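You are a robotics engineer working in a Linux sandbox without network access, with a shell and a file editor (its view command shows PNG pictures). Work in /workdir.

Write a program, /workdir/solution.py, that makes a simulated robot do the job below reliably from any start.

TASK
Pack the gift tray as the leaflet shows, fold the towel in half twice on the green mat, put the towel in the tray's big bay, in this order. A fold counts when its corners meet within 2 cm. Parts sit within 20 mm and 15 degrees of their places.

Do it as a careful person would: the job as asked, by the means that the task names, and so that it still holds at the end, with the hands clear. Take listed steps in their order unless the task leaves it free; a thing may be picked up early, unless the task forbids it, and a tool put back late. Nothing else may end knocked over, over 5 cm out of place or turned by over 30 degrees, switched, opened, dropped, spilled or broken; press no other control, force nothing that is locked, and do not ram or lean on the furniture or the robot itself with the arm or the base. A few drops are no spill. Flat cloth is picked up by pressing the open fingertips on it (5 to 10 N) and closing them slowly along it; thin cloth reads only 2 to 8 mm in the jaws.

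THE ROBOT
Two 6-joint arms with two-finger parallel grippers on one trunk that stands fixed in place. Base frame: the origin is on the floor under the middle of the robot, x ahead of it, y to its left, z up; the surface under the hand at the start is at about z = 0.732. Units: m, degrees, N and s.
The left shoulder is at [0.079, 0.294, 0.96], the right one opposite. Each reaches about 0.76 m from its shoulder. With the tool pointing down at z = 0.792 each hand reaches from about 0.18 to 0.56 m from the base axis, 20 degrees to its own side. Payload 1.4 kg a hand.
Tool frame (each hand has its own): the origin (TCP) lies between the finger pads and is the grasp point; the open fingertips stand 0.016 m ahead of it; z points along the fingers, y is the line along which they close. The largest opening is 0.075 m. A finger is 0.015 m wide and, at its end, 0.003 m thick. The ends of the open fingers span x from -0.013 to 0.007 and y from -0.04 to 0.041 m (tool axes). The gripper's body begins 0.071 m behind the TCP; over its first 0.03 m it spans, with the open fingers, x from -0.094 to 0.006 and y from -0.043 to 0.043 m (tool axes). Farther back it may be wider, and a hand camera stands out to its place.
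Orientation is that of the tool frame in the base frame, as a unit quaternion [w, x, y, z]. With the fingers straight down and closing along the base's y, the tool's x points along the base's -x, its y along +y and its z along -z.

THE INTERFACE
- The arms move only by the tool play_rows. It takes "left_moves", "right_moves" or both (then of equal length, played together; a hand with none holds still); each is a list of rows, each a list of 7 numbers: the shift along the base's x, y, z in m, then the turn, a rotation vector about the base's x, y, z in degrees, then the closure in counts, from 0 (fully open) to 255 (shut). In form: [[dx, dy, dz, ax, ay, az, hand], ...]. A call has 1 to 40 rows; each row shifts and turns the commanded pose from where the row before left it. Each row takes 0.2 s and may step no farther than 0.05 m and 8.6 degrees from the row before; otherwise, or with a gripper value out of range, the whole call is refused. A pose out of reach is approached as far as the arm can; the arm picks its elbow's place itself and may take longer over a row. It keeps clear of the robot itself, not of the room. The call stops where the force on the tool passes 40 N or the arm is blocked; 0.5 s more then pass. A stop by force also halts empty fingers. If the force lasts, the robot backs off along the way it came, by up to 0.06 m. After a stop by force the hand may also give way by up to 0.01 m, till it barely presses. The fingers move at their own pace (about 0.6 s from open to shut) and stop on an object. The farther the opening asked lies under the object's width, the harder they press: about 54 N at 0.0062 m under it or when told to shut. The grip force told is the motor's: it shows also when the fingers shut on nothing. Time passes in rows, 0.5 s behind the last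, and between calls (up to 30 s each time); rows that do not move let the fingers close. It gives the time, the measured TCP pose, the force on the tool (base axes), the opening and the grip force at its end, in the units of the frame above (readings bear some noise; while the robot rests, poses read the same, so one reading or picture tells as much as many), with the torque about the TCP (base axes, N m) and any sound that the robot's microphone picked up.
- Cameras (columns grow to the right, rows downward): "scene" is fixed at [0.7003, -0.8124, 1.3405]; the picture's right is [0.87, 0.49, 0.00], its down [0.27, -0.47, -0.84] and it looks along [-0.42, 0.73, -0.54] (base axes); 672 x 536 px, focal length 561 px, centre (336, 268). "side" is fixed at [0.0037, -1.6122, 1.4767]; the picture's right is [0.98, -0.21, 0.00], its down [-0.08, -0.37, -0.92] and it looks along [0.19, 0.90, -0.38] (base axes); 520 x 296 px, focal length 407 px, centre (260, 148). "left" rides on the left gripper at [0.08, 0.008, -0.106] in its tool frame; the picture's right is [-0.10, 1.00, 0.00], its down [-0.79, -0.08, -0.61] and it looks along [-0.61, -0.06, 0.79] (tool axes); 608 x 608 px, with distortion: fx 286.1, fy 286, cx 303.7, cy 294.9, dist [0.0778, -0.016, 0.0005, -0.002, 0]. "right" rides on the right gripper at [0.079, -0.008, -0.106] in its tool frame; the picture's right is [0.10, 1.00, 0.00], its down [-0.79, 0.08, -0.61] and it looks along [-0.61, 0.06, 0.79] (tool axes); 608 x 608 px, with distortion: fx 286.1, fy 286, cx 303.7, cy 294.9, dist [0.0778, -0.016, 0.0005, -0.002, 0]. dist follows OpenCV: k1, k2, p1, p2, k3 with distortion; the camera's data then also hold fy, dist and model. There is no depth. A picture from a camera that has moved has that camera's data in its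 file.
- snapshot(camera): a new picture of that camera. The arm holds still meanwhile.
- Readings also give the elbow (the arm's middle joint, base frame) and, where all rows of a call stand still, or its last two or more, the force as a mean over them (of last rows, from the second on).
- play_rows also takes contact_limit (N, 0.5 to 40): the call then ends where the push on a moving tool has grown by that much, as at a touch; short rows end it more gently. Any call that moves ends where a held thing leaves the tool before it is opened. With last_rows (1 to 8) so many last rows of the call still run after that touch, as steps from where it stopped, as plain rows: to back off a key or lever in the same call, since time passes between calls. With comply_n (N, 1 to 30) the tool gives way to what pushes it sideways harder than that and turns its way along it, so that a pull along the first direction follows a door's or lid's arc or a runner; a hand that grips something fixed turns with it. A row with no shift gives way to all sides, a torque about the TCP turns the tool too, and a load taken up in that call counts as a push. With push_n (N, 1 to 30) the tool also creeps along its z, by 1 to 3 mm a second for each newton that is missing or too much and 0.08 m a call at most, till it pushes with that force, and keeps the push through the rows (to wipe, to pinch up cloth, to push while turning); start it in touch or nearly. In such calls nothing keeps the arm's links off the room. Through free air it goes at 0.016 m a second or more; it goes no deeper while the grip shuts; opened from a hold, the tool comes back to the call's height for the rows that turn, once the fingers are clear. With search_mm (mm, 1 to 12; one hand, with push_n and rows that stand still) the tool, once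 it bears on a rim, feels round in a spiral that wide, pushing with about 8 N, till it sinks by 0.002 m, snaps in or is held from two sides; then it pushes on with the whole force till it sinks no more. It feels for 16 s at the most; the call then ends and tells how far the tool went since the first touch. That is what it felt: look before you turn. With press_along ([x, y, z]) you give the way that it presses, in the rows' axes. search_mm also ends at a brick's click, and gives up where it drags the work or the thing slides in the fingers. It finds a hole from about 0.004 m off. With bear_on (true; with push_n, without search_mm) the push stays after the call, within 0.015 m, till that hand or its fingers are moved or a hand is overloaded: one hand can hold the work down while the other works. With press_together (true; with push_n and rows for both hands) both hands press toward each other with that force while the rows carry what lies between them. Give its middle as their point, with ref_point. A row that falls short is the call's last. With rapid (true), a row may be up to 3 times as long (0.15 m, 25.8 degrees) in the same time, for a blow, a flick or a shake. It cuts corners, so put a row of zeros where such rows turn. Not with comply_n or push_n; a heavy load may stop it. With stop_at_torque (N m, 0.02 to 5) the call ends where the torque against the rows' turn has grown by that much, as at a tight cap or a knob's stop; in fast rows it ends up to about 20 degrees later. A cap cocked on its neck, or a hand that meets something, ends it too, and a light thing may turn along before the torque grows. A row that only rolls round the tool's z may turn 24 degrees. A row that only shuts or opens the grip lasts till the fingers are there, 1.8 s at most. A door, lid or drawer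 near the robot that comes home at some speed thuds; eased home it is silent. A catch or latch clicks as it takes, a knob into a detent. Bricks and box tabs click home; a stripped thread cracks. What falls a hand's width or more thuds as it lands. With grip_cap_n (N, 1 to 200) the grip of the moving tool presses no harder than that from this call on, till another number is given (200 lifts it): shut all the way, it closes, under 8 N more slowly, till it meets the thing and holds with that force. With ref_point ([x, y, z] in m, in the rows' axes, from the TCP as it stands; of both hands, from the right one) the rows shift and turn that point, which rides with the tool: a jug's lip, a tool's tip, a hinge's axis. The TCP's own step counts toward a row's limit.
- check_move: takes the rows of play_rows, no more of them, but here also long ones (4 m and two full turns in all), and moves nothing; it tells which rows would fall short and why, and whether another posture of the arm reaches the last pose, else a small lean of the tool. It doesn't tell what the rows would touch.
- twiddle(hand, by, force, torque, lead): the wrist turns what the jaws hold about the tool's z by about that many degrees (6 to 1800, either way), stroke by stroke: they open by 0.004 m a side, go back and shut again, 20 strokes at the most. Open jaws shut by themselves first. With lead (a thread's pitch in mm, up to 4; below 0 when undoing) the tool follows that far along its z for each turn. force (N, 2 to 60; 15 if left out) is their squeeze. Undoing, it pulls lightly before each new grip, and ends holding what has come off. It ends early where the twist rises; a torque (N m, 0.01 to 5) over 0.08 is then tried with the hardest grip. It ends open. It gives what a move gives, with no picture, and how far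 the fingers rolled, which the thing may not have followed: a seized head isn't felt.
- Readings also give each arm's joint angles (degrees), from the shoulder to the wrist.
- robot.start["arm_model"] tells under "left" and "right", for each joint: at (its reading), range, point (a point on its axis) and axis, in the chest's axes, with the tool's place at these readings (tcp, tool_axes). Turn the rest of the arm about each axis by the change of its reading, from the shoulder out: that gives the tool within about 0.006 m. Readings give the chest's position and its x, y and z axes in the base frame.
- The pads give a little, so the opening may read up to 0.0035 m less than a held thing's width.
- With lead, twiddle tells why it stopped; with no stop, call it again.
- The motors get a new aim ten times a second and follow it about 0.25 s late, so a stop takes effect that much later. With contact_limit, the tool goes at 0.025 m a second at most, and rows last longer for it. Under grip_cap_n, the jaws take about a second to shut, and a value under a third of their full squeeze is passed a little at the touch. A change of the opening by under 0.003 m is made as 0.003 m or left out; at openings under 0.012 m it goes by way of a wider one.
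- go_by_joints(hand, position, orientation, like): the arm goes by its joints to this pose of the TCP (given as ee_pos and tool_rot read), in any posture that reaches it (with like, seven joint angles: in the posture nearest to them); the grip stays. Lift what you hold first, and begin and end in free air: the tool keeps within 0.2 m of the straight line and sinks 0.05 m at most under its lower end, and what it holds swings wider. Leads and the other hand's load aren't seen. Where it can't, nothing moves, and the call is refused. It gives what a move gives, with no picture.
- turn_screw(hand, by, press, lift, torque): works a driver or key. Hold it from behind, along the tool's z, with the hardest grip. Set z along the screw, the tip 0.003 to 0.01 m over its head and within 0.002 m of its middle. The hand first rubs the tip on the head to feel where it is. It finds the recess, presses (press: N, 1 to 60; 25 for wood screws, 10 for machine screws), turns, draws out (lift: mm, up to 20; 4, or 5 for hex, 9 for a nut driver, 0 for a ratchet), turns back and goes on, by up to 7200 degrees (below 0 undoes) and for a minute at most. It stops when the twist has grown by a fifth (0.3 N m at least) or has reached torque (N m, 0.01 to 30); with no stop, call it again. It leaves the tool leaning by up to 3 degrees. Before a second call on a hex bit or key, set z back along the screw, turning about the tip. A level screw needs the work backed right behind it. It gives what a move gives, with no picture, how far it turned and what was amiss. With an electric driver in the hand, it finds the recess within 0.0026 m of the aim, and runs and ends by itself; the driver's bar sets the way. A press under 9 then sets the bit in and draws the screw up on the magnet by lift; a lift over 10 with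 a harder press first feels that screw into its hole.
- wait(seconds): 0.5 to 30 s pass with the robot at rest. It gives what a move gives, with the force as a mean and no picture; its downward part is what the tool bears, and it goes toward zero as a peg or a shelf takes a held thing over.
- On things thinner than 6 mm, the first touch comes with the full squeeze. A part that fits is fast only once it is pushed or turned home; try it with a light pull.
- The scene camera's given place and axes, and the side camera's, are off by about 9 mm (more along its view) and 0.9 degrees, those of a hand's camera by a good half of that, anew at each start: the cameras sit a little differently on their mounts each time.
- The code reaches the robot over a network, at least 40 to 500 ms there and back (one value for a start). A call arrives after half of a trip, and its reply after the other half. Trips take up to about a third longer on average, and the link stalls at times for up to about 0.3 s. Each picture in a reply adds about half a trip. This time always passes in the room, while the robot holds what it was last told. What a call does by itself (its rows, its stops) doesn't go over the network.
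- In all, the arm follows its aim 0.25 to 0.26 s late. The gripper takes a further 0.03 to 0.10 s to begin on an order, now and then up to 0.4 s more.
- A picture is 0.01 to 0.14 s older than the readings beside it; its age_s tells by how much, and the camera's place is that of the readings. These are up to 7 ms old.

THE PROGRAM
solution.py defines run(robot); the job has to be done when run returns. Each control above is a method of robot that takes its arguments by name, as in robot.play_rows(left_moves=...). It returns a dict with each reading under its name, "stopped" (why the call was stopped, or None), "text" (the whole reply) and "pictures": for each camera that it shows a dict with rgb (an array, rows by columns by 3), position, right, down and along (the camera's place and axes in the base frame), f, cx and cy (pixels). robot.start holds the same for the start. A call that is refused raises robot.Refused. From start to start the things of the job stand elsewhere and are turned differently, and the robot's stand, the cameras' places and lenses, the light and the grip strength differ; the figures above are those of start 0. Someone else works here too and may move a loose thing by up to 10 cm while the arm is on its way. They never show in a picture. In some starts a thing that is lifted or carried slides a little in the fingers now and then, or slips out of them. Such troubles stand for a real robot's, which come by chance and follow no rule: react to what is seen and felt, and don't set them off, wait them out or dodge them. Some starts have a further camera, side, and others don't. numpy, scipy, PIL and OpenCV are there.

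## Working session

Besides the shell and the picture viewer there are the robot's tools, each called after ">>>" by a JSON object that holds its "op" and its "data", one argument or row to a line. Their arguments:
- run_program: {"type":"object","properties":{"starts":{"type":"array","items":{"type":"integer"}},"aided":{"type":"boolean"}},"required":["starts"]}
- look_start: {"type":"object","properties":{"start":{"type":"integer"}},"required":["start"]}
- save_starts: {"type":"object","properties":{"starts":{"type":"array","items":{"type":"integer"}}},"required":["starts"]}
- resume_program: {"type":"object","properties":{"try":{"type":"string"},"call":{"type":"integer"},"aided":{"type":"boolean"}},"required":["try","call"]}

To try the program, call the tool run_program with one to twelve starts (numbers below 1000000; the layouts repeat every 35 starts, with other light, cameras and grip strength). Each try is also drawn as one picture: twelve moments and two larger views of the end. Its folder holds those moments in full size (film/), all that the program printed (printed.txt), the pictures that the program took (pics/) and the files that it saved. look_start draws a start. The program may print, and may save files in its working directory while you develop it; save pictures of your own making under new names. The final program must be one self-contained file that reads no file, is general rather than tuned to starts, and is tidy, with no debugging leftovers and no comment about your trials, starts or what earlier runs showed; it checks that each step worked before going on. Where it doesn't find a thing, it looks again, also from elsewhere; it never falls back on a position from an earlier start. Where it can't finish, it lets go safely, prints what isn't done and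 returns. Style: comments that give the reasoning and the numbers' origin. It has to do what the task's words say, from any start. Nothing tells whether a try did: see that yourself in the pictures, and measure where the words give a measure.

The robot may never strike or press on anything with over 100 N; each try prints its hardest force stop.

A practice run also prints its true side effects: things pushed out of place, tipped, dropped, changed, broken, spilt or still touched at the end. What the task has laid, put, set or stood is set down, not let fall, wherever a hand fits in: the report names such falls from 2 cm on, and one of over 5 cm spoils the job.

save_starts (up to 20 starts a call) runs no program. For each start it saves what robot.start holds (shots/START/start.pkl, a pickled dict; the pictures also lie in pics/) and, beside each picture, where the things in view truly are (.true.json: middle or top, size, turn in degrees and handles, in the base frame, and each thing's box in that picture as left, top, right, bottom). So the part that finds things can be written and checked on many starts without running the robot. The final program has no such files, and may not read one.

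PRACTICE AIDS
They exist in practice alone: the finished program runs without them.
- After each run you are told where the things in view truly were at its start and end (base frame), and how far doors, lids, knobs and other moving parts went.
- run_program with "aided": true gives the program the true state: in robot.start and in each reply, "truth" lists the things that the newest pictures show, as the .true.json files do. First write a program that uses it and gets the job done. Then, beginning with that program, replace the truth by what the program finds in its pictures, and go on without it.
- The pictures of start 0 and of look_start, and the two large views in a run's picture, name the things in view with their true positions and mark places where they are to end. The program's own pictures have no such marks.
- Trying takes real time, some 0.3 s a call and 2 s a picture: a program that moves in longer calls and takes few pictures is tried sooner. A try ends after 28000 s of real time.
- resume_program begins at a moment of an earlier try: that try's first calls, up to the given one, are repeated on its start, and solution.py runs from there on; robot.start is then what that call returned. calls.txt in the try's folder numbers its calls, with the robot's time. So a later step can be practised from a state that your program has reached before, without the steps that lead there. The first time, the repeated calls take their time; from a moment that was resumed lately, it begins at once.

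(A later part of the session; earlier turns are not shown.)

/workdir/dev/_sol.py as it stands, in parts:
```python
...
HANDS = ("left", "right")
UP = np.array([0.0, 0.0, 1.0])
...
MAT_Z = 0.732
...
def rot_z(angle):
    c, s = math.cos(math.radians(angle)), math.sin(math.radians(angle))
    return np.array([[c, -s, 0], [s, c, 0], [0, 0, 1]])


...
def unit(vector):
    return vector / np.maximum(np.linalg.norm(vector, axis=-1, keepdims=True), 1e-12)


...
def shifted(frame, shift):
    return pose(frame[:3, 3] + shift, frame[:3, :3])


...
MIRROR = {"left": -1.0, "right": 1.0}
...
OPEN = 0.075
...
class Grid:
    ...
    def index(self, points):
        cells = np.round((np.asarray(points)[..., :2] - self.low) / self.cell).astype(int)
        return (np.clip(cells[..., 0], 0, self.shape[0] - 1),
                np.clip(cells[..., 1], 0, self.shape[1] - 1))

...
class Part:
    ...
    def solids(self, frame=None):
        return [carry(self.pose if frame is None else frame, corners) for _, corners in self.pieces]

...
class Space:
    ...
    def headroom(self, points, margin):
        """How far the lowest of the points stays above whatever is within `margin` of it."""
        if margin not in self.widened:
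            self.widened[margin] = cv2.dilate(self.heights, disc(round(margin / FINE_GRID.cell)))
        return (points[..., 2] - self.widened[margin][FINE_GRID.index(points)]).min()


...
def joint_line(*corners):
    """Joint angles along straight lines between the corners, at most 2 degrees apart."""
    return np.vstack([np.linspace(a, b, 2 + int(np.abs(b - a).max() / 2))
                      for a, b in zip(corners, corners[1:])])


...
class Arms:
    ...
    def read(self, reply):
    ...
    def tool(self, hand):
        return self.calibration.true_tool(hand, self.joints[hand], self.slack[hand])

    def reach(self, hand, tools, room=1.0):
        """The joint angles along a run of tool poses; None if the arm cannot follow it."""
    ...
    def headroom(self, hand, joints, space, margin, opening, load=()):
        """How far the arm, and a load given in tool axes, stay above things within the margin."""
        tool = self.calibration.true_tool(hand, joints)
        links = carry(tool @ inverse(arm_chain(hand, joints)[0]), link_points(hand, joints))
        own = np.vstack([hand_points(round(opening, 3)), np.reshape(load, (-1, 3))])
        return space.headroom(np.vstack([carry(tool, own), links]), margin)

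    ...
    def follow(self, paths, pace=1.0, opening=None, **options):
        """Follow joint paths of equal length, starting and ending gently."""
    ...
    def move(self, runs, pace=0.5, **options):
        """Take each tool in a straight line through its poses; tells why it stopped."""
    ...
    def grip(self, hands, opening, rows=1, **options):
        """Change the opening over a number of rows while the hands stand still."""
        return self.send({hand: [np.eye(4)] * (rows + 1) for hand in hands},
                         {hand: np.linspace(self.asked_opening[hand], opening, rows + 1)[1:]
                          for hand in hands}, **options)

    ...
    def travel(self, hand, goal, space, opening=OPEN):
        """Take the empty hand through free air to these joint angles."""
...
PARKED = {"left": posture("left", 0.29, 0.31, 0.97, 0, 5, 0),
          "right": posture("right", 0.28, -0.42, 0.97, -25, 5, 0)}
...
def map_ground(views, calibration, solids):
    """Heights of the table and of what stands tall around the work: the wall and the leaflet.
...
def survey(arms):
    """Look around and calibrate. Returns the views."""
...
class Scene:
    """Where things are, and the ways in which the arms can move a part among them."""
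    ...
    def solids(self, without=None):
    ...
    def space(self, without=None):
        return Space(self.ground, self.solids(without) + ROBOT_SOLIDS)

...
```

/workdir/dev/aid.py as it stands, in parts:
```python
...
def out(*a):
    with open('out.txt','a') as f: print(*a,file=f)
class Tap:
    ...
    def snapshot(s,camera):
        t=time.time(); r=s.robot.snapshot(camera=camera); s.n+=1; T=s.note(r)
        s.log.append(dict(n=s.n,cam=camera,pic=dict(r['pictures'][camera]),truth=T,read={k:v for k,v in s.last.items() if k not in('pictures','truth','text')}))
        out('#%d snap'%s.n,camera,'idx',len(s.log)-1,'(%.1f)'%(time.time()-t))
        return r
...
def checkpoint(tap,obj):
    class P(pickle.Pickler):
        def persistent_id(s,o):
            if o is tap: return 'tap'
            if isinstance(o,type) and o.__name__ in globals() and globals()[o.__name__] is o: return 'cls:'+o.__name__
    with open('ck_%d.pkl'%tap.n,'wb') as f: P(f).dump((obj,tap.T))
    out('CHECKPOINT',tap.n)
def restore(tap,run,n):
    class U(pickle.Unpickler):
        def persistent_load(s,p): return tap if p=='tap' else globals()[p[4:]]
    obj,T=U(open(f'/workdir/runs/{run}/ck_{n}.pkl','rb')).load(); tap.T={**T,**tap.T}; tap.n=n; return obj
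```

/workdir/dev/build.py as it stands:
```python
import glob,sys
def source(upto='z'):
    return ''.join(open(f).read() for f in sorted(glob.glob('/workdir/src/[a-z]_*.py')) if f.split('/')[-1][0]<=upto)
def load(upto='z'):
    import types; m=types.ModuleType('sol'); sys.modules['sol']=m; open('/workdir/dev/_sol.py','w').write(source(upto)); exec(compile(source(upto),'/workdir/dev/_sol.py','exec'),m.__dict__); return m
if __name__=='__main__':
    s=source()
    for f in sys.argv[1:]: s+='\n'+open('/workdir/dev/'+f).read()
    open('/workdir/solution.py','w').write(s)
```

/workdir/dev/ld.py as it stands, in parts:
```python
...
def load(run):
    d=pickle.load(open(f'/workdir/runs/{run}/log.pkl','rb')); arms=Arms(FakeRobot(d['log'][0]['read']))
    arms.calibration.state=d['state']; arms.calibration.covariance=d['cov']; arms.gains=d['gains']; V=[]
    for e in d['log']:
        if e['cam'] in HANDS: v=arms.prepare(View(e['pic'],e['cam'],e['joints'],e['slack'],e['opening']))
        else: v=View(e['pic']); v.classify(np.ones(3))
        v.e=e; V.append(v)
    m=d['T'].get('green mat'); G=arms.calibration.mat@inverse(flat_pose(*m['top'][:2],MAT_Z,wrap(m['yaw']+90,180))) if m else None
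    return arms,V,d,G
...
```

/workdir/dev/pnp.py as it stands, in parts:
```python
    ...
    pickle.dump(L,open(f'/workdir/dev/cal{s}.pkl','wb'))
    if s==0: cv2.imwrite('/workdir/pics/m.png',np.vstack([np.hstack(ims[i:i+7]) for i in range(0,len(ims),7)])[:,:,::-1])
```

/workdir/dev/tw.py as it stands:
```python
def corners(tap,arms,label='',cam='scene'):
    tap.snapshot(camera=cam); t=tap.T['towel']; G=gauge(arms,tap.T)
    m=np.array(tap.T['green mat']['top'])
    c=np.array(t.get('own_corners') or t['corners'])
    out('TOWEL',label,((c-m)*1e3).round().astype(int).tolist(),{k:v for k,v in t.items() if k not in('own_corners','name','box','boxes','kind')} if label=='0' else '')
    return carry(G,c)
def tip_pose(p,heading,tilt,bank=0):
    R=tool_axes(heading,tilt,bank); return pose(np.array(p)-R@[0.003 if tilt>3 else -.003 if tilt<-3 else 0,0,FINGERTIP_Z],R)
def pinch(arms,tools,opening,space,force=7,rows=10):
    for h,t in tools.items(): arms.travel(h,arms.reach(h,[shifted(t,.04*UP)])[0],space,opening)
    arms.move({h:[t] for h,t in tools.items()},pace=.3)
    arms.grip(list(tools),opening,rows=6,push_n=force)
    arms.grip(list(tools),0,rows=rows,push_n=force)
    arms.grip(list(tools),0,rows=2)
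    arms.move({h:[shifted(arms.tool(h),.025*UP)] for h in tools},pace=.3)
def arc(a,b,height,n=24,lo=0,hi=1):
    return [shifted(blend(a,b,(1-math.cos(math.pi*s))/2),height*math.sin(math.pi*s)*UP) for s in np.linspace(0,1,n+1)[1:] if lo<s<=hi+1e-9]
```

```bash
cd /workdir; cat > dev/sh.py <<'EOF'
import sys,pickle,cv2,numpy as np
# usage: sh.py run cam cols x0 y0 x1 y1 scale [idx...]
run,cam,cols=sys.argv[1],sys.argv[2],int(sys.argv[3]); x0,y0,x1,y1=map(int,sys.argv[4:8]); k=float(sys.argv[8]); idx=list(map(int,sys.argv[9:]))
L=pickle.load(open(f'/workdir/runs/{run}/log.pkl','rb'))['log']; ims=[]
for i,e in enumerate(L):
    if (e['cam']==cam or cam=='hand' and e['cam'] in('left','right')) and (not idx or i in idx):
        im=cv2.resize(np.ascontiguousarray(e['pic']['rgb'][y0:y1,x0:x1]),None,fx=k,fy=k,interpolation=cv2.INTER_CUBIC if k>1 else cv2.INTER_AREA); cv2.putText(im,str(i),(3,14),0,.5,(255,255,0),1); ims.append(im)
ims+=[np.zeros_like(ims[0])]*(-len(ims)%cols)
cv2.imwrite('/workdir/pics/m.png',np.vstack([np.hstack(ims[i:i+cols]) for i in range(0,len(ims),cols)])[:,:,::-1])
EOF
cut -c1-330 runs/010_start0/out.txt | grep -v snap; python3 dev/sh.py 010_start0 scene 4 210 170 510 430 1.2
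```

```text
TOWEL flat [[-125, -202, 3], [137, -186, 4], [119, 196, 3], [-143, 180, 3]] 
#37 t56.2 (1+1.9) 11  l [0.4386, 0.1075, 0.794] [26 46 83 45 95 28] F [-7.2, 3.3, 1.6] w 0.04 0.1  
#38 t59.0 (3+1.8) 11  r [0.4529, -0.2226, 0.7986] [10 37 97 35 90  9] F [-4.2, -0.9, -0.2] w 0.04 0.1  
#39 t60.8 (5+2.5) 6  l [0.4444, 0.0998, 0.7549] [26 51 83 40 95 29] F [0.9, -0.1, -0.7] w 0.04 0.0 r [0.4574, -0.2207, 0.7565] [10 42 99 26 90  9] F [-0.1, -0.8, 0.6] w 0.04 0.1  
#40 t62.5 (7+3.9) 6 {'push_n': 7} l [0.4454, 0.1003, 0.7506] [26 52 82 40 95 29] F [-4.6, 2.7, 6.0] w 0.04 0.1 r [0.4578, -0.2204, 0.7517] [10 43 99 26 90  9] F [-4.8, -0.6, 7.5] w 0.04 0.0  
#41 t65.3 (11+6.9) 10 {'push_n': 7} l [0.4485, 0.0969, 0.7526] [26 52 81 40 94 29] F [0.3, -0.4, 0.0] w 0.0211 0.0 r [0.4592, -0.2181, 0.7539] [10 43 98 27 89  9] F [1.1, 0.1, 0.9] w 0.0186 0.9 stopped in row 5 (right hand): the held thing left the tool; the commanded pose is now the measured one 
#42 t71.1 (18+16.7) 2  l [0.4495, 0.0927, 0.7523] [27 52 81 39 94 29] F [0.3, -0.7, -0.5] w 0.0043 19.6 r [0.4592, -0.2145, 0.7539] [10 43 98 27 88  9] F [-0.1, -0.1, 0.4] w 0.0037 53.8  
#43 t72.7 (35+5.1) 5  l [0.4483, 0.0939, 0.7713] [27 50 81 42 94 29] F [0.5, -1.3, -1.3] w 0.0043 20.1 r [0.4564, -0.2144, 0.7726] [10 41 97 30 88  9] F [-1.3, 0.6, -1.5] w 0.0037 53.9  
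TOWEL pinched [[-121, -202, 3], [134, -158, 9], [123, 165, 11], [-135, 181, 3]] 
#45 t74.8 (41+7.4) 7  l [0.4191, 0.0921, 0.8364] [28 42 80 55 92 31] F [-1.4, -1.0, -1.4] w 0.0043 19.6 r [0.4304, -0.2178, 0.8356] [10 32 96 44 88  9] F [1.7, 2.0, -1.0] w 0.0037 54.5  
TOWEL 0.25 [[-118, -202, 3], [106, -161, 71], [92, 159, 73], [-131, 181, 3]] 
#47 t77.2 (50+7.6) 8  l [0.344, 0.0888, 0.8613] [31 36 86 64 86 34] F [2.3, -2.7, -0.8] w 0.0043 19.2 r [0.3504, -0.2217, 0.8583] [ 11  25 104  56  86  10] F [1.9, 1.7, 0.4] w 0.0037 53.9  
TOWEL 0.5 [[-118, -202, 3], [22, -165, 92], [12, 154, 92], [-131, 181, 3]] 
#49 t79.5 (59+6.9) 8  l [0.2676, 0.0857, 0.8339] [ 34  35 100  61  78  36] F [1.1, -1.9, 0.2] w 0.0043 19.4 r [0.2754, -0.2267, 0.8309] [ 12  24 116  55  84  11] F [-0.2, 3.7, -0.1] w 0.0037 54.7  
TOWEL 0.75 [[-118, -202, 3], [-59, -170, 63], [-72, 149, 61], [-131, 181, 3]] 
#51 t81.6 (68+7.7) 7  l [0.2369, 0.0834, 0.7697] [ 37  43 106  50  76  38] F [-0.1, -3.2, 1.2] w 0.0043 19.4 r [0.2433, -0.2292, 0.7629] [ 13  34 124  42  83  11] F [0.2, 3.6, 1.2] w 0.0037 53.9  
TOWEL 1 [[-118, -202, 3], [-90, -179, 15], [-106, 155, 11], [-131, 181, 3]] 
#53 t83.5 (77+5.8) 4  l [0.2337, 0.087, 0.769] [ 37  44 106  51  76  38] F [0.0, -2.7, 0.7] w 0.0068 1.7 r [0.2434, -0.2238, 0.7635] [ 13  34 124  41  81  11] F [0.3, 1.6, 0.7] w 0.0074 0.8  
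TOWEL open [[-119, -201, 3], [-92, -179, 15], [-108, 160, 12], [-131, 181, 3]] 
#55 t85.9 (84+4.3) 8  l [0.2542, 0.103, 0.8475] [34 38 96 71 79 35] F [1.1, -0.4, -2.6] w 0.0298 0.0 r [0.269, -0.2412, 0.8402] [ 10  26 114  61  84   8] F [-0.7, 0.7, -0.8] w 0.0304 0.1  
#56 t88.3 (88+1.5) 9  l [0.2927, 0.3075, 0.9735] [ -2  -4 109  69  89  -2] F [1.8, -0.8, -0.1] w 0.075 0.1  
#57 t90.5 (90+1.4) 8  r [0.2815, -0.4182, 0.9676] [-28   0 107  68  89  -3] F [0.6, 0.7, -2.1] w 0.075 0.1  
TOWEL done [[-119, -201, 3], [-81, -186, 17], [-110, 166, 18], [-131, 181, 3]] 
CHECKPOINT 58
```

View /workdir/pics/m.png

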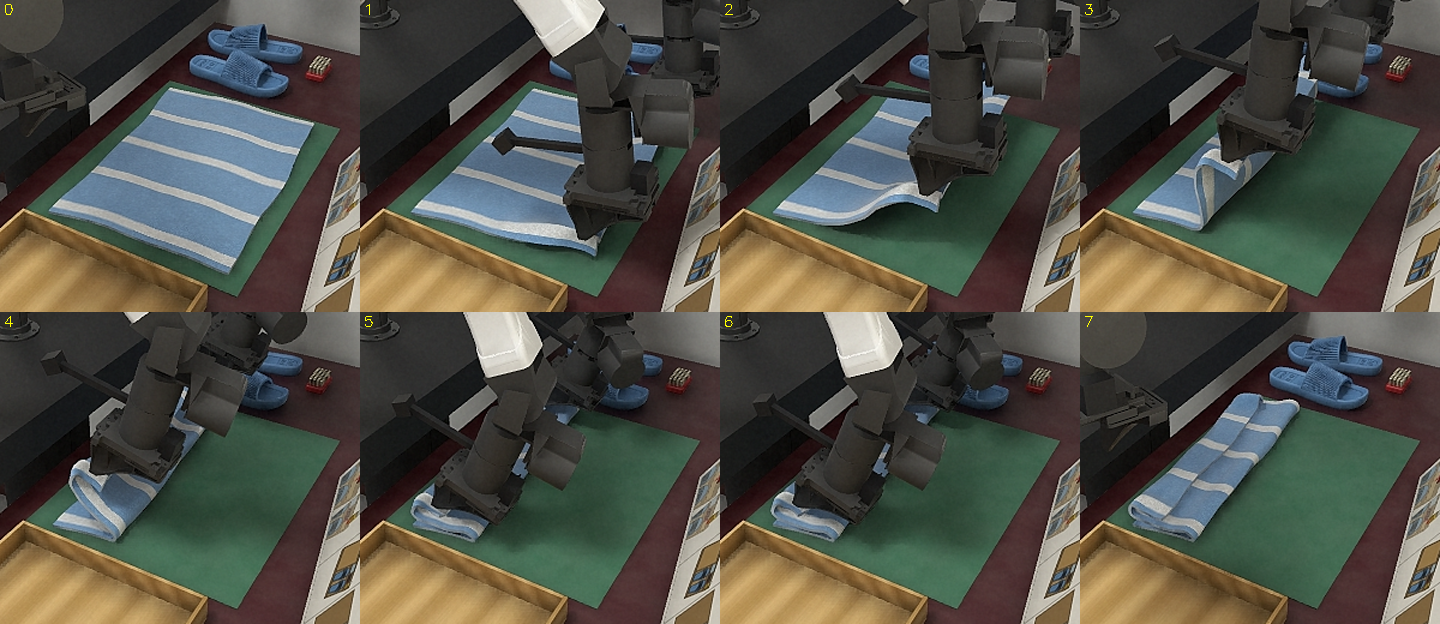

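```bash
cd /workdir; python3 - <<'EOF'
s=open('dev/tw.py').read()
s=s.replace("""    arms.grip(list(tools),0,rows=rows,push_n=force)
""","""    for k in range(4):
        n=max(2,round(max(arms.opening[h] for h in tools)/.004))
        if not arms.grip(list(tools),0,rows=n,push_n=force): break
        for h in tools: arms.asked_opening[h]=arms.opening[h]
""")
open('dev/tw.py','w').write(s)
EOF
cat > dev/e6.py <<'EOF'
def experiment(tap,arms):
    arms,ground=restore(tap,'009_start0',35); sc=Scene(arms); sc.ground=ground; sp=sc.space()
    c=corners(tap,arms,'flat'); # near-right, far-right, far-left, near-left
    ex=unit(c[1]-c[0]); ey=unit(c[3]-c[0]); ex[2]=ey[2]=0; a=math.degrees(math.atan2(ex[1],ex[0]))
    P={'right':(c[1]-.010*ex+.03*ey,c[0]+.010*ex+.03*ey),'left':(c[2]-.022*ex-.03*ey,c[3]+.022*ex-.03*ey)}
    H={'right':a+90,'left':a-90}
    T={'right':tip_pose(P['right'][0],H['right'],8,4),'left':tip_pose(P['left'][0],H['left'],8)}
    out(T['right'][:3,1])
    pinch(arms,T,.03,sp)
    corners(tap,arms,'pinched'); tap.snapshot(camera='left'); tap.snapshot(camera='right')
    A={h:arms.tool(h) for h in HANDS}; B={h:tip_pose(P[h][1]+.015*UP,H[h],8,-10*MIRROR[h]) for h in HANDS}
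    out(B['right'][:3,2])
    for lo,hi in ((0,.5),(.5,.75),(.75,1)):
        arms.move({h:arc(A[h],B[h],.10,24,lo,hi) for h in HANDS},pace=.4); corners(tap,arms,str(hi))
    tap.snapshot(camera='left'); tap.snapshot(camera='right')
    arms.grip(HANDS,.04,rows=4); corners(tap,arms,'open')
    tap.snapshot(camera='left'); tap.snapshot(camera='right')
    arms.move({h:[shifted(arms.tool(h),(0,0,.08))] for h in HANDS},pace=.4)
    tap.snapshot(camera='left'); tap.snapshot(camera='right')
    for h in HANDS: arms.follow({h:joint_line(arms.joints[h],PARKED[h])},opening=OPEN)
    corners(tap,arms,'done'); checkpoint(tap,(arms,ground))
    return arms
EOF
python3 dev/build.py aid.py tw.py e6.py
```

```text
(no output)
```

>>> {"op": "resume_program", "data": {
  "try": "009_start0",
  "call": 35,
  "aided": true
}}

```text
start 0: the program ran to its end; ended at 103 s after 30 calls; force stops 0; side effects: none; picture: runs/011_start0/film.png
truly, at the start (base frame, m): blue left-foot slide middle [0.274, 0.331, 0.761], turned 97.0 degrees; blue right-foot slide middle [0.293, 0.206, 0.761], turned -92.0 degrees; soap bar middle [0.548, 0.342, 0.743], turned 80.0 degrees; nail brush middle [0.415, 0.308, 0.743], turned -90.0 degrees; bubble bath middle [0.653, 0.123, 0.766], turned -3.0 degrees; towel middle [0.345, -0.064, 0.735], its own corners [[0.22, -0.267, 0.735], [0.482, -0.251, 0.736], [0.464, 0.131, 0.735], [0.202, 0.115, 0.735]], 100% lying open; green mat top [0.345, -0.065, 0.732], turned -90.0 degrees; tray's big bay top [0.345, -0.4, 0.735], turned -90.0 degrees; leaflet middle [0.66, -0.153, 0.863], turned -82.0 degrees; gift tray middle [0.345, -0.49, 0.748], turned -90.0 degrees
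truly, at the end (base frame, m): blue left-foot slide middle [0.274, 0.331, 0.761], turned 97.0 degrees; blue right-foot slide middle [0.293, 0.206, 0.761], turned -92.0 degrees; soap bar middle [0.548, 0.342, 0.743], turned 80.0 degrees; nail brush middle [0.415, 0.308, 0.743], turned -90.0 degrees; towel middle [0.3, -0.078, 0.741], its own corners [[0.223, -0.267, 0.735], [0.215, -0.261, 0.758], [0.449, 0.029, 0.735], [0.217, 0.117, 0.735]], 63% lying open; green mat top [0.345, -0.065, 0.732], turned -90.0 degrees; tray's big bay top [0.345, -0.4, 0.735], turned -90.0 degrees; gift tray middle [0.345, -0.49, 0.748], turned -90.0 degrees; small grey right-foot slide middle [0.405, -0.767, 0.761], turned 93.0 degrees
```

```bash
cd /workdir; r=$(ls runs|tail -1); cut -c1-300 runs/$r/out.txt | grep -v snap; python3 dev/sh.py $r scene 4 210 170 510 430 1.2; cp pics/m.png pics/m1.png; python3 dev/sh.py $r hand 4 124 200 484 480 1
```

```text
TOWEL flat [[-125, -202, 3], [137, -186, 4], [119, 196, 3], [-143, 180, 3]] 
[-0.9955 -0.0646  0.0691]
#37 t57.7 (1+2.7) 19  r [0.4686, -0.2223, 0.7957] [ 13  43  87  50  80 -79] F [-3.1, -1.5, 0.6] w 0.0301 0.0  
#38 t61.3 (4+2.1) 15  l [0.4431, 0.1075, 0.7958] [ 29  47  81  50  83 -56] F [-2.0, 1.3, -0.3] w 0.0304 0.0  
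#39 t63.1 (6+2.3) 6  l [0.448, 0.1007, 0.7555] [ 29  52  80  45  83 -56] F [0.5, 0.0, -0.2] w 0.0304 0.0 r [0.4715, -0.2189, 0.7555] [ 13  48  89  44  80 -80] F [-0.7, -0.6, 0.6] w 0.0301 0.1  
#40 t64.9 (8+3.0) 6 {'push_n': 7} l [0.4478, 0.0999, 0.7506] [ 30  53  80  44  83 -56] F [-1.0, 1.4, 6.8] w 0.0304 0.3 r [0.4717, -0.2175, 0.7495] [ 13  49  89  43  80 -80] F [-1.9, -0.9, 6.1] w 0.0301 0.2  
#41 t67.2 (11+4.6) 8 {'push_n': 7} l [0.4489, 0.1008, 0.7518] [ 29  53  80  45  84 -56] F [0.5, 0.4, 0.3] w 0.0149 0.0 r [0.4714, -0.2189, 0.7522] [ 13  48  88  43  81 -80] F [1.6, 0.7, 1.3] w 0.0133 0.5 stopped in row 4 (left hand): the held thing left the tool; the commanded pose is now the measur
#42 t74.6 (15+14.6) 4 {'push_n': 7} l [0.4502, 0.0989, 0.7498] [ 30  54  79  45  84 -55] F [-2.7, 1.3, 9.7] w 0.0 41.4 r [0.4717, -0.2176, 0.7511] [ 14  49  88  43  81 -79] F [-1.7, -1.4, 10.2] w 0.0047 16.3  
#43 t75.6 (30+2.5) 2  l [0.4502, 0.0989, 0.7498] [ 30  54  79  45  84 -55] F [-2.3, 1.8, 10.0] w 0.0 41.8 r [0.4718, -0.2176, 0.7511] [ 14  49  88  43  81 -79] F [-2.3, -0.9, 10.7] w 0.0047 16.2  
#44 t77.2 (33+3.0) 5  l [0.4502, 0.0994, 0.7516] [ 30  54  79  45  84 -55] F [-0.1, 0.6, 0.3] w 0.0 41.2 r [0.4695, -0.218, 0.7558] [ 14  48  88  44  81 -79] F [3.9, 0.3, -0.1] w 0.0034 9.6  
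TOWEL pinched [[-122, -202, 3], [129, -183, 16], [117, 193, 3], [-134, 181, 3]] 
[ 0.1658  0.1464 -0.9752]
#48 t80.9 (40+7.2) 14  l [0.3371, 0.0953, 0.856] [ 40  22 107  45  87 -45] F [1.8, -2.2, -0.4] w 0.0 41.4 r [0.3468, -0.2213, 0.8583] [ 18   8 123  42  81 -74] F [1.6, 1.0, 0.4] w 0.0034 8.6  
TOWEL 0.5 [[-122, -202, 3], [6, -187, 116], [128, 142, 3], [-128, 182, 3]] 
#50 t83.3 (48+4.0) 8  l [0.2589, 0.0899, 0.836] [ 53  13 125  34  93 -32] F [0.7, -1.2, 1.1] w 0.0 41.8 r [0.2579, -0.2291, 0.8391] [ 26 -13 149  31  84 -66] F [2.4, -0.2, -0.4] w 0.0034 8.3  
TOWEL 0.75 [[-122, -202, 3], [-81, -197, 96], [108, 99, 3], [-128, 182, 3]] 
#52 t85.2 (54+4.3) 8  l [0.2271, 0.0919, 0.7733] [ 58  19 136  16  94 -27] F [0.5, -0.4, 2.1] w 0.0 41.2 r [0.224, -0.2292, 0.7836] [ 31  -9 164  10  86 -60] F [-0.1, -0.9, 4.6] w 0.0034 8.8  
TOWEL 1 [[-122, -202, 3], [-114, -198, 40], [104, 94, 3], [-128, 182, 3]] 
#56 t91.9 (62+10.6) 4  l [0.2272, 0.0924, 0.7723] [ 58  19 136  15  95 -27] F [1.8, -2.9, -0.4] w 0.04 0.0 r [0.2228, -0.2305, 0.7825] [ 32  -9 164  10  86 -60] F [1.6, 0.6, -1.0] w 0.0403 0.0  
TOWEL open [[-122, -202, 3], [-130, -196, 26], [104, 94, 3], [-128, 182, 3]] 
#60 t94.5 (76+1.6) 8  l [0.2271, 0.0947, 0.8494] [ 58   6 129  36  95 -27] F [-0.1, -0.7, -1.0] w 0.04 0.1 r [0.224, -0.2302, 0.8609] [ 31 -26 152  40  86 -60] F [0.3, -0.2, -1.7] w 0.0403 0.1  
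#63 t98.4 (80+2.4) 15  l [0.2895, 0.3082, 0.9693] [ -2  -4 110  69  90  -2] F [-0.5, 0.2, -1.0] w 0.075 0.0  
#64 t102.8 (82+4.5) 19  r [0.2797, -0.4189, 0.9704] [-28   0 106  69  90  -3] F [1.2, -0.7, -0.9] w 0.075 0.1  
TOWEL done [[-122, -202, 3], [-130, -196, 26], [104, 94, 3], [-128, 182, 3]] 
CHECKPOINT 65
```

View /workdir/pics/m1.png

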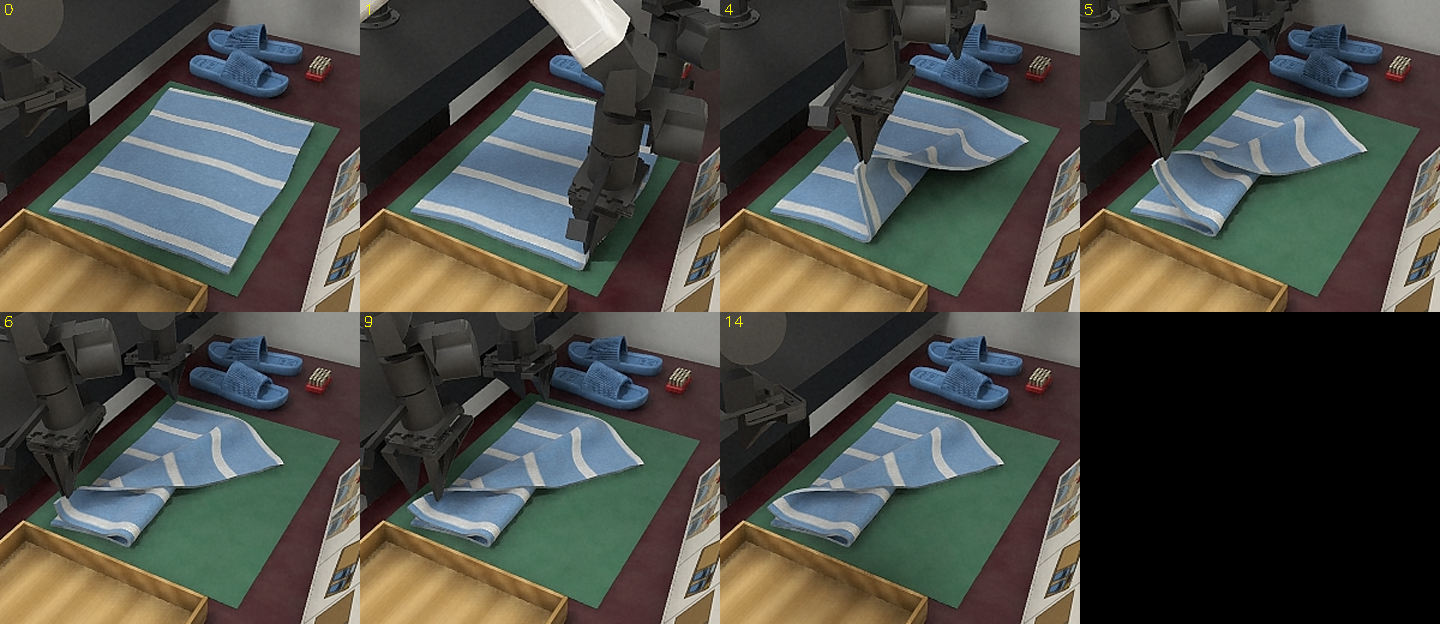

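View /workdir/pics/m.png

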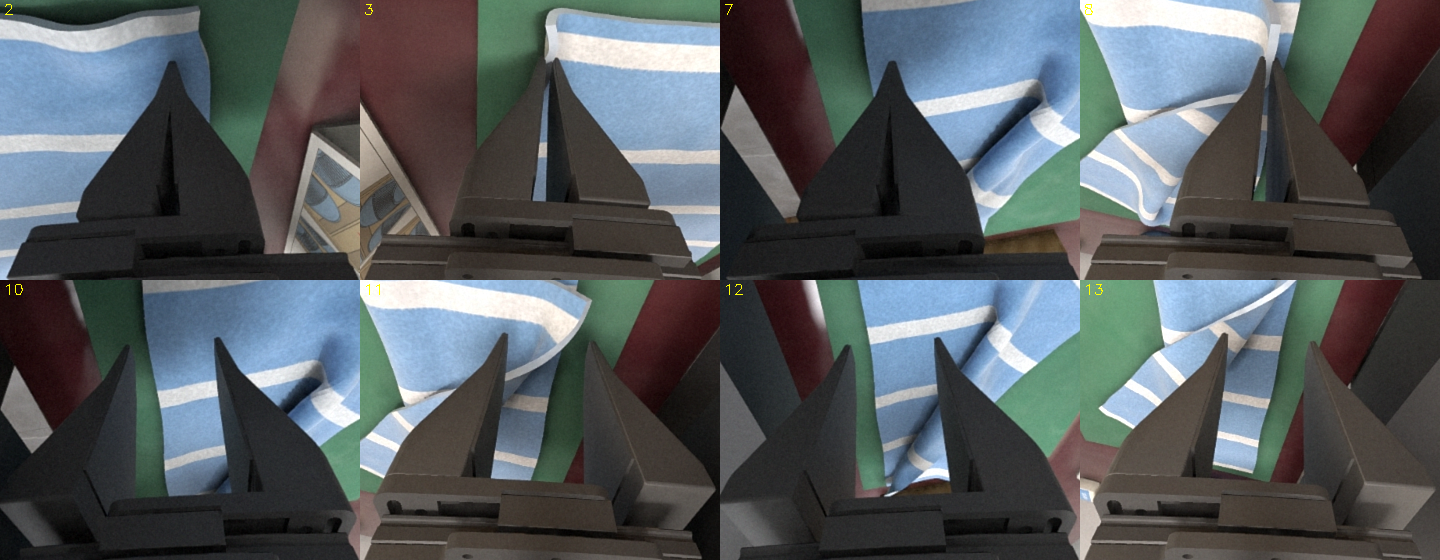

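```bash
cd /workdir; python3 - <<'EOF'
s=open('dev/tw.py').read()
a=s.index('def pinch'); b=s.index('def arc')
s=s[:a]+'''def edge_tool(edge,outward,skew,tilt,opening,outside=.006,facing=1,bank=4):
    """outer fingertip `outside` beyond the edge point; closing line = outward turned by skew"""
    d=rot_z(skew)@outward; heading=math.degrees(math.atan2(d[1],d[0]))+90*facing
    p=np.array(edge)+d*(outside-opening/2); p[2]=MAT_Z+.002
    return tip_pose(p,heading,tilt,bank*facing)
def pinch(arms,tools,opening,space,force=7):
    for h,t in tools.items(): arms.travel(h,arms.reach(h,[shifted(t,.04*UP)])[0],space,opening)
    arms.move({h:[t] for h,t in tools.items()},pace=.3)
    arms.grip(list(tools),opening,rows=6,push_n=force)
    arms.grip(list(tools),0,rows=round(opening/.004))
    arms.grip(list(tools),0,rows=2)
    arms.move({h:[shifted(arms.tool(h),.025*UP)] for h in tools},pace=.3)
def ok(arms,h,t,sp,op,room=4):
    q=arms.reach(h,[t,shifted(t,.04*UP)],room)
    return q is not None and arms.headroom(h,arms.reach(h,[shifted(t,.008*UP)],0)[0],sp,.004,op)>0
def fold1(tap,arms,sp,op=.034,inset=.03):
    c=corners(tap,arms,'flat'); # near-right, far-right, far-left, near-left
    ex=unit((c[1]-c[0])*(1,1,0)); ey=rot_z(90)@ex; T={}; S={}
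    for h,far in (('right',c[1]),('left',c[2])):
        m=MIRROR[h]
        for cost,skew,tilt in sorted((s+t*.8,s,t) for s in range(0,50,5) for t in range(8,45,4)):
            t=edge_tool(far+m*inset*ey,ex,-m*skew,tilt,op,facing=m)
            if ok(arms,h,t,sp,op): break
        T[h]=t; S[h]=skew; out(h,'skew',skew,'tilt',tilt,t[:3,1])
    pinch(arms,T,op,sp)
    c=corners(tap,arms,'pinched'); tap.snapshot(camera='left'); tap.snapshot(camera='right')
    A={h:arms.tool(h) for h in HANDS}; B={}; a=math.degrees(math.atan2(ex[1],ex[0]))
    for h,near in (('right',c[0]),('left',c[3])):
        m=MIRROR[h]
        for cost,turn,bank,tilt in sorted((abs(u-S[h])+abs(b-15)+abs(t-8),u,b,t) for u in range(-10,50,5) for b in range(-10,25,5) for t in (0,8,16,24)):
            t=tip_pose(near+.015*ex+m*inset*ey+.012*UP,a+m*(90+turn),tilt,-m*bank)
            if ok(arms,h,t,sp,.03): break
        B[h]=t; out(h,'turn',turn,'bank',bank,'tilt',tilt)
    for lo,hi in ((0,.5),(.5,.75),(.75,1)):
        arms.move({h:arc(A[h],B[h],.10,24,lo,hi) for h in HANDS},pace=.4); corners(tap,arms,str(hi))
        if hi==.75: tap.snapshot(camera='left'); tap.snapshot(camera='right')
    arms.grip(HANDS,.035,rows=4)
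    arms.move({h:[shifted(arms.tool(h),(0,0,.08))] for h in HANDS},pace=.4)
    tap.snapshot(camera='left'); tap.snapshot(camera='right')
    for h in HANDS: arms.travel(h,PARKED[h],sp)
    return corners(tap,arms,'fold1')
def fold2(tap,arms,sp,c,op=.04,inset=.04):
    ends={'right':(c[0]+c[1])/2,'left':(c[2]+c[3])/2}; best=None
    for h,o in (('right','left'),('left','right')):
        outw=unit((ends[h]-ends[o])*(1,1,0)); m=MIRROR[h]; ex=rot_z(90*m)@outw; a=math.degrees(math.atan2(ex[1],ex[0]))
        for tilt in range(8,45,4):
            t=edge_tool(ends[h]+inset*ex,outw,0,tilt,op,facing=m)
            if ok(arms,h,t,sp,op): break
        else: continue
        for cost,t2,bank,turn in sorted((abs(t2-tilt)+abs(b-15)+abs(u)*2,t2,b,u) for t2 in range(0,45,4) for b in range(-40,25,5) for u in (0,10,20)):
            e=tip_pose(ends[o]+inset*ex+.018*outw+.016*UP,a+m*turn,t2,-m*bank)
            if ok(arms,h,e,sp,.03): break
        else: continue
        out('fold2 option',h,tilt,t2,bank,turn,cost)
        if best is None or cost+tilt<best[0]: best=(cost+tilt,h,t,e)
    _,h,t,e=best
    pinch(arms,{h:t},op,sp); corners(tap,arms,'pinched2'); tap.snapshot(camera=h); A=arms.tool(h)
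    for lo,hi in ((0,.5),(.5,.75),(.75,1)):
        arms.move({h:arc(A,e,.14,24,lo,hi)},pace=.4); corners(tap,arms,str(hi))
        if hi==.75: tap.snapshot(camera=h)
    arms.grip([h],.04,rows=4)
    arms.move({h:[shifted(arms.tool(h),(0,0,.08))]},pace=.4); tap.snapshot(camera=h)
    arms.travel(h,PARKED[h],sp)
    return corners(tap,arms,'fold2')
'''+s[b:]
open('dev/tw.py','w').write(s)
EOF
cat > dev/e6.py <<'EOF'
def experiment(tap,arms):
    views=survey(arms); sc=Scene(arms); ground=sc.ground=map_ground(views,arms.calibration,sc.solids()); sp=sc.space()
    corners(tap,arms); checkpoint(tap,(arms,ground))
    c=fold1(tap,arms,sp); checkpoint(tap,(arms,ground))
    c=fold2(tap,arms,sp,c); checkpoint(tap,(arms,ground))
    return arms
EOF
python3 dev/build.py aid.py tw.py e6.py
```

```text
(no output)
```

>>> {"op": "run_program", "data": {
  "starts": [0,23],
  "aided": true
}}

```text
start 0: the program ran to its end; ended at 96 s after 61 calls; force stops 0; side effects: none; picture: runs/012_start0/film.png
truly, at the start (base frame, m): blue left-foot slide middle [0.274, 0.331, 0.761], turned 97.0 degrees; blue right-foot slide middle [0.293, 0.206, 0.761], turned -92.0 degrees; soap bar middle [0.548, 0.342, 0.743], turned 80.0 degrees; nail brush middle [0.415, 0.308, 0.743], turned -90.0 degrees; bubble bath middle [0.653, 0.123, 0.766], turned -3.0 degrees; towel middle [0.345, -0.064, 0.735], its own corners [[0.22, -0.267, 0.735], [0.482, -0.251, 0.736], [0.464, 0.131, 0.735], [0.202, 0.115, 0.735]], 100% lying open; green mat top [0.345, -0.065, 0.732], turned -90.0 degrees; tray's big bay top [0.345, -0.4, 0.735], turned -90.0 degrees; leaflet middle [0.66, -0.153, 0.863], turned -82.0 degrees; gift tray middle [0.345, -0.49, 0.748], turned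 -90.0 degrees
truly, at the end (base frame, m): blue left-foot slide middle [0.274, 0.331, 0.761], turned 97.0 degrees; blue right-foot slide middle [0.293, 0.206, 0.761], turned -92.0 degrees; soap bar middle [0.548, 0.342, 0.743], turned 80.0 degrees; nail brush middle [0.415, 0.308, 0.743], turned -90.0 degrees; towel middle [0.265, -0.069, 0.739], its own corners [[0.232, -0.265, 0.735], [0.202, -0.267, 0.735], [0.17, 0.109, 0.736], [0.218, 0.117, 0.735]], 59% lying open; green mat top [0.345, -0.065, 0.732], turned -90.0 degrees; tray's big bay top [0.345, -0.4, 0.735], turned -90.0 degrees; gift tray middle [0.345, -0.49, 0.748], turned -90.0 degrees; small grey right-foot slide middle [0.405, -0.767, 0.761], turned 93.0 degrees
Traceback (most recent call last):
  File "solution.py", line 1310, in run
    try: arms=experiment(tap,arms) or arms
              ~~~~~~~~~~^^^^^^^^^^
  File "solution.py", line 1404, in experiment
    c=fold2(tap,arms,sp,c); checkpoint(tap,(arms,ground))
  File "solution.py", line 1388, in fold2
    _,h,t,e=best
    ^^^^^^^
TypeError: cannot unpack non-iterable NoneType object

start 23: the program ran to its end; ended at 115 s after 77 calls; force stops 0; side effects: bath towel is still touched; picture: runs/012_start23/film.png
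truly, at the start (base frame, m): blue left-foot slide middle [0.453, 0.448, 0.761], turned 90.0 degrees; blue right-foot slide middle [0.435, 0.35, 0.761], turned -92.0 degrees; soap bar middle [0.765, 0.276, 0.743], turned 59.0 degrees; nail brush middle [0.647, 0.365, 0.743], turned -54.0 degrees; bubble bath middle [0.51, 0.53, 0.766], turned -95.0 degrees; towel middle [0.495, 0.086, 0.735], its own corners [[0.37, -0.117, 0.735], [0.632, -0.101, 0.736], [0.614, 0.281, 0.735], [0.352, 0.265, 0.735]], 100% lying open; green mat top [0.495, 0.085, 0.732], turned -90.0 degrees; tray's big bay top [0.495, -0.25, 0.735], turned -90.0 degrees
truly, at the end (base frame, m): blue left-foot slide middle [0.453, 0.448, 0.761], turned 90.0 degrees; blue right-foot slide middle [0.435, 0.35, 0.761], turned -92.0 degrees; soap bar middle [0.765, 0.276, 0.743], turned 59.0 degrees; nail brush middle [0.647, 0.365, 0.743], turned -54.0 degrees; bubble bath middle [0.51, 0.53, 0.766], turned -95.0 degrees; towel middle [0.44, -0.025, 0.748], its own corners [[0.387, -0.102, 0.735], [0.377, -0.096, 0.74], [0.377, -0.133, 0.764], [0.397, -0.105, 0.774]], 26% lying open; green mat top [0.495, 0.085, 0.732], turned -90.0 degrees; tray's big bay top [0.495, -0.25, 0.735], turned -90.0 degrees; gift tray middle [0.495, -0.34, 0.748], turned -90.0 degrees; leaflet middle [0.79, -0.067, 0.863], turned -95.0 degrees; small grey right-foot slide middle [0.555, -0.617, 0.761], turned 93.0 degrees; yellow tie head middle [0.439, -0.751, 0.737], turned -101.0 degrees
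Traceback (most recent call last):
  File "solution.py", line 1310, in run
    try: arms=experiment(tap,arms) or arms
              ~~~~~~~~~~^^^^^^^^^^
  File "solution.py", line 1404, in experiment
    c=fold2(tap,arms,sp,c); checkpoint(tap,(arms,ground))
  File "solution.py", line 1394, in fold2
    arms.move({h:[shifted(arms.tool(h),(0,0,.08))]},pace=.4); tap.snapshot(camera=h)
    ~~~~~~~~~^^^^^^^^^^^^^^^^^^^^^^^^^^^^^^^^^^^^^^^^^^^^^^^
  File "solution.py", line 925, in move
    raise Trouble(f"the {hand} arm cannot reach where it should go")
<run_path>.Trouble: the left arm cannot reach where it should go
```

```bash
cd /workdir; for r in $(ls runs|tail -2); do echo $r; sed -n '36,$p' runs/$r/out.txt | grep -v snap | awk '/^#/{ if ($0 ~ /stopped/ || $4==2) print; next} {print}' | cut -c1-250; done; python3 dev/sh.py 012_start0 scene 5 210 170 510 430 1; cp pics/m.png pics/m1.png
```

```text
012_start0
TOWEL  [[-125, -202, 3], [137, -186, 4], [119, 196, 3], [-143, 180, 3]] 
CHECKPOINT 35
TOWEL flat [[-125, -202, 3], [137, -186, 4], [119, 196, 3], [-143, 180, 3]] 
right skew 0 tilt 8 [-0.9955 -0.0655  0.0691]
left skew 0 tilt 8 [ 0.9965  0.0461 -0.0691]
#42 t69.0 (82+3.2) 2  l [0.4511, 0.1013, 0.751] [ 28  58  70  54  81 -58] F [0.2, 0.3, 6.8] w 0.0037 54.2 r [0.4622, -0.219, 0.7491] [ 14  48  89  44  80 -79] F [-0.6, -0.2, 7.8] w 0.0037 54.0  
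TOWEL pinched [[-116, -202, 3], [125, -182, 14], [109, 188, 18], [-133, 181, 3]] 
right turn -5 bank 15 tilt 8
left turn 0 bank 5 tilt 8
TOWEL 0.5 [[-113, -201, 3], [11, -189, 118], [-6, 179, 125], [-127, 182, 3]] 
TOWEL 0.75 [[-113, -201, 3], [-67, -194, 93], [-87, 176, 99], [-127, 182, 3]] 
TOWEL 1 [[-112, -201, 3], [-100, -198, 25], [-109, 173, 31], [-127, 182, 3]] 
TOWEL fold1 [[-113, -200, 3], [-143, -202, 3], [-175, 174, 4], [-127, 182, 3]] 
CHECKPOINT 61
Traceback (most recent call last):
  File "solution.py", line 1310, in run
    try: arms=experiment(tap,arms) or arms
              ~~~~~~~~~~^^^^^^^^^^
  File "solution.py", line 1404, in experiment
    c=fold2(tap,arms,sp,c); checkpoint(tap,(arms,ground))
  File "solution.py", line 1388, in fold2
    _,h,t,e=best
    ^^^^^^^
TypeError: cannot unpack non-iterable NoneType object

012_start23
TOWEL  [[-125, -202, 3], [137, -186, 4], [119, 196, 3], [-143, 180, 3]] 
CHECKPOINT 35
TOWEL flat [[-125, -202, 3], [137, -186, 4], [119, 196, 3], [-143, 180, 3]] 
right skew 25 tilt 44 [-0.9468  0.3179  0.0502]
left skew 15 tilt 32 [ 0.957   0.2841 -0.0592]
#42 t67.5 (77+2.6) 2  l [0.612, 0.2426, 0.7535] [  0  77  34  60  57 -73] F [1.9, 2.5, 5.0] w 0.0035 56.9 r [0.6296, -0.058, 0.754] [ 16  80  34  37  52 -46] F [-4.6, -1.8, 3.2] w 0.0023 56.8  
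TOWEL pinched [[-104, -201, 3], [131, -162, 16], [118, 175, 8], [-123, 179, 3]] 
right turn 25 bank 15 tilt 8
left turn 15 bank 15 tilt 8
TOWEL 0.5 [[-105, -201, 3], [22, -177, 129], [10, 170, 117], [-123, 179, 3]] 
TOWEL 0.75 [[-105, -201, 3], [-52, -175, 105], [-62, 167, 93], [-123, 179, 3]] 
TOWEL 1 [[-105, -200, 3], [-83, -176, 45], [-92, 166, 30], [-123, 179, 3]] 
TOWEL fold1 [[-105, -201, 3], [-115, -195, 9], [-148, 175, 7], [-123, 179, 3]] 
CHECKPOINT 61
fold2 option right 8 12 -35 0 54
fold2 option left 8 16 0 0 23
#66 t102.0 (158+4.9) 2  l [0.4069, 0.2395, 0.7522] [  7  35 114  20  85   7] F [-2.2, -0.2, 7.5] w 0.0078 39.9  
TOWEL pinched2 [[-106, -194, 3], [-116, -188, 9], [-140, 172, 38], [-109, 173, 25]] 
TOWEL 0.5 [[-108, -187, 3], [-118, -181, 9], [-129, 12, 176], [-97, 12, 172]] 
TOWEL 0.75 [[-108, -187, 3], [-118, -181, 9], [-124, -118, 138], [-90, -114, 134]] 
TOWEL 1 [[-108, -187, 3], [-117, -182, 8], [-119, -173, 44], [-86, -165, 44]] 
Traceback (most recent call last):
  File "solution.py", line 1310, in run
    try: arms=experiment(tap,arms) or arms
              ~~~~~~~~~~^^^^^^^^^^
  File "solution.py", line 1404, in experiment
    c=fold2(tap,arms,sp,c); checkpoint(tap,(arms,ground))
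  File "solution.py", line 1394, in fold2
  File "solution.py", line 925, in move
    raise Trouble(f"the {hand} arm cannot reach where it should go")
<run_path>.Trouble: the left arm cannot reach where it should go
```

View /workdir/pics/m1.png

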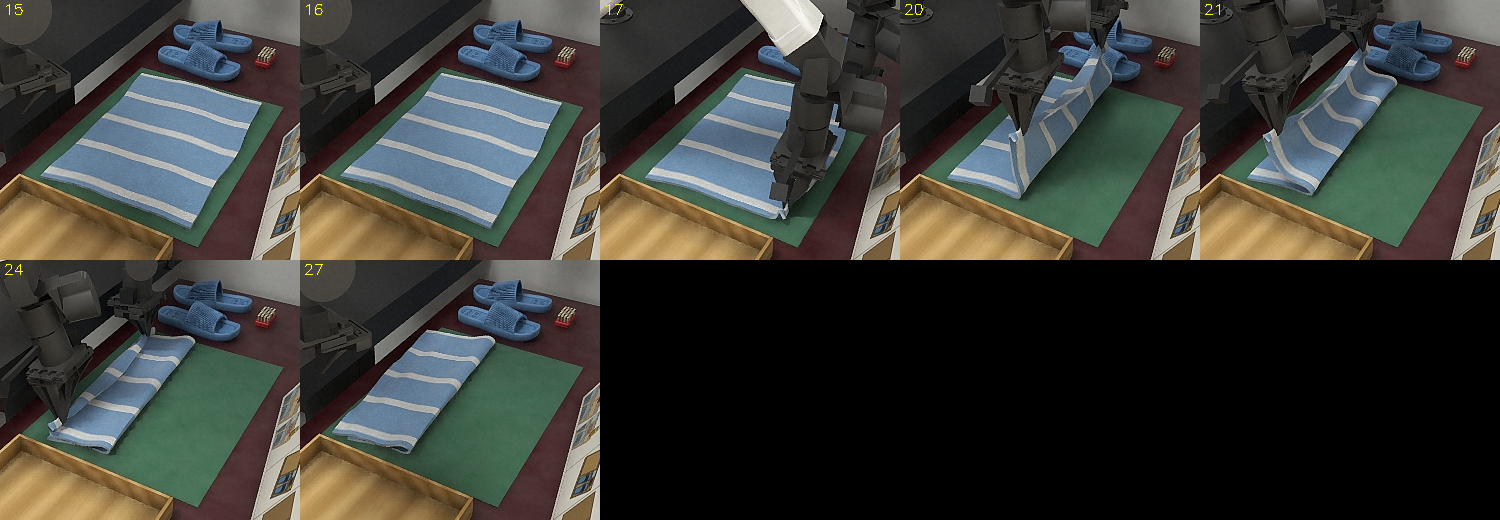

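```bash
cd /workdir; python3 - <<'EOF'
import pickle,cv2,numpy as np
ims=[]
for r in('012_start0','012_start23'):
    L=pickle.load(open(f'runs/{r}/log.pkl','rb'))['log']
    for i,e in enumerate(L):
        if i>15 and e['cam']!='scene':
            im=cv2.resize(np.ascontiguousarray(e['pic']['rgb'][:440,54:554]),None,fx=.6,fy=.6,interpolation=cv2.INTER_AREA); cv2.putText(im,r[-2:]+' '+str(i)+e['cam'][0],(3,14),0,.5,(255,255,0),1); ims.append(im)
ims+=[np.zeros_like(ims[0])]*(-len(ims)%5)
cv2.imwrite('pics/m.png',np.vstack([np.hstack(ims[i:i+5]) for i in range(0,len(ims),5)])[:,:,::-1])
EOF
```

```text
(no output)
```

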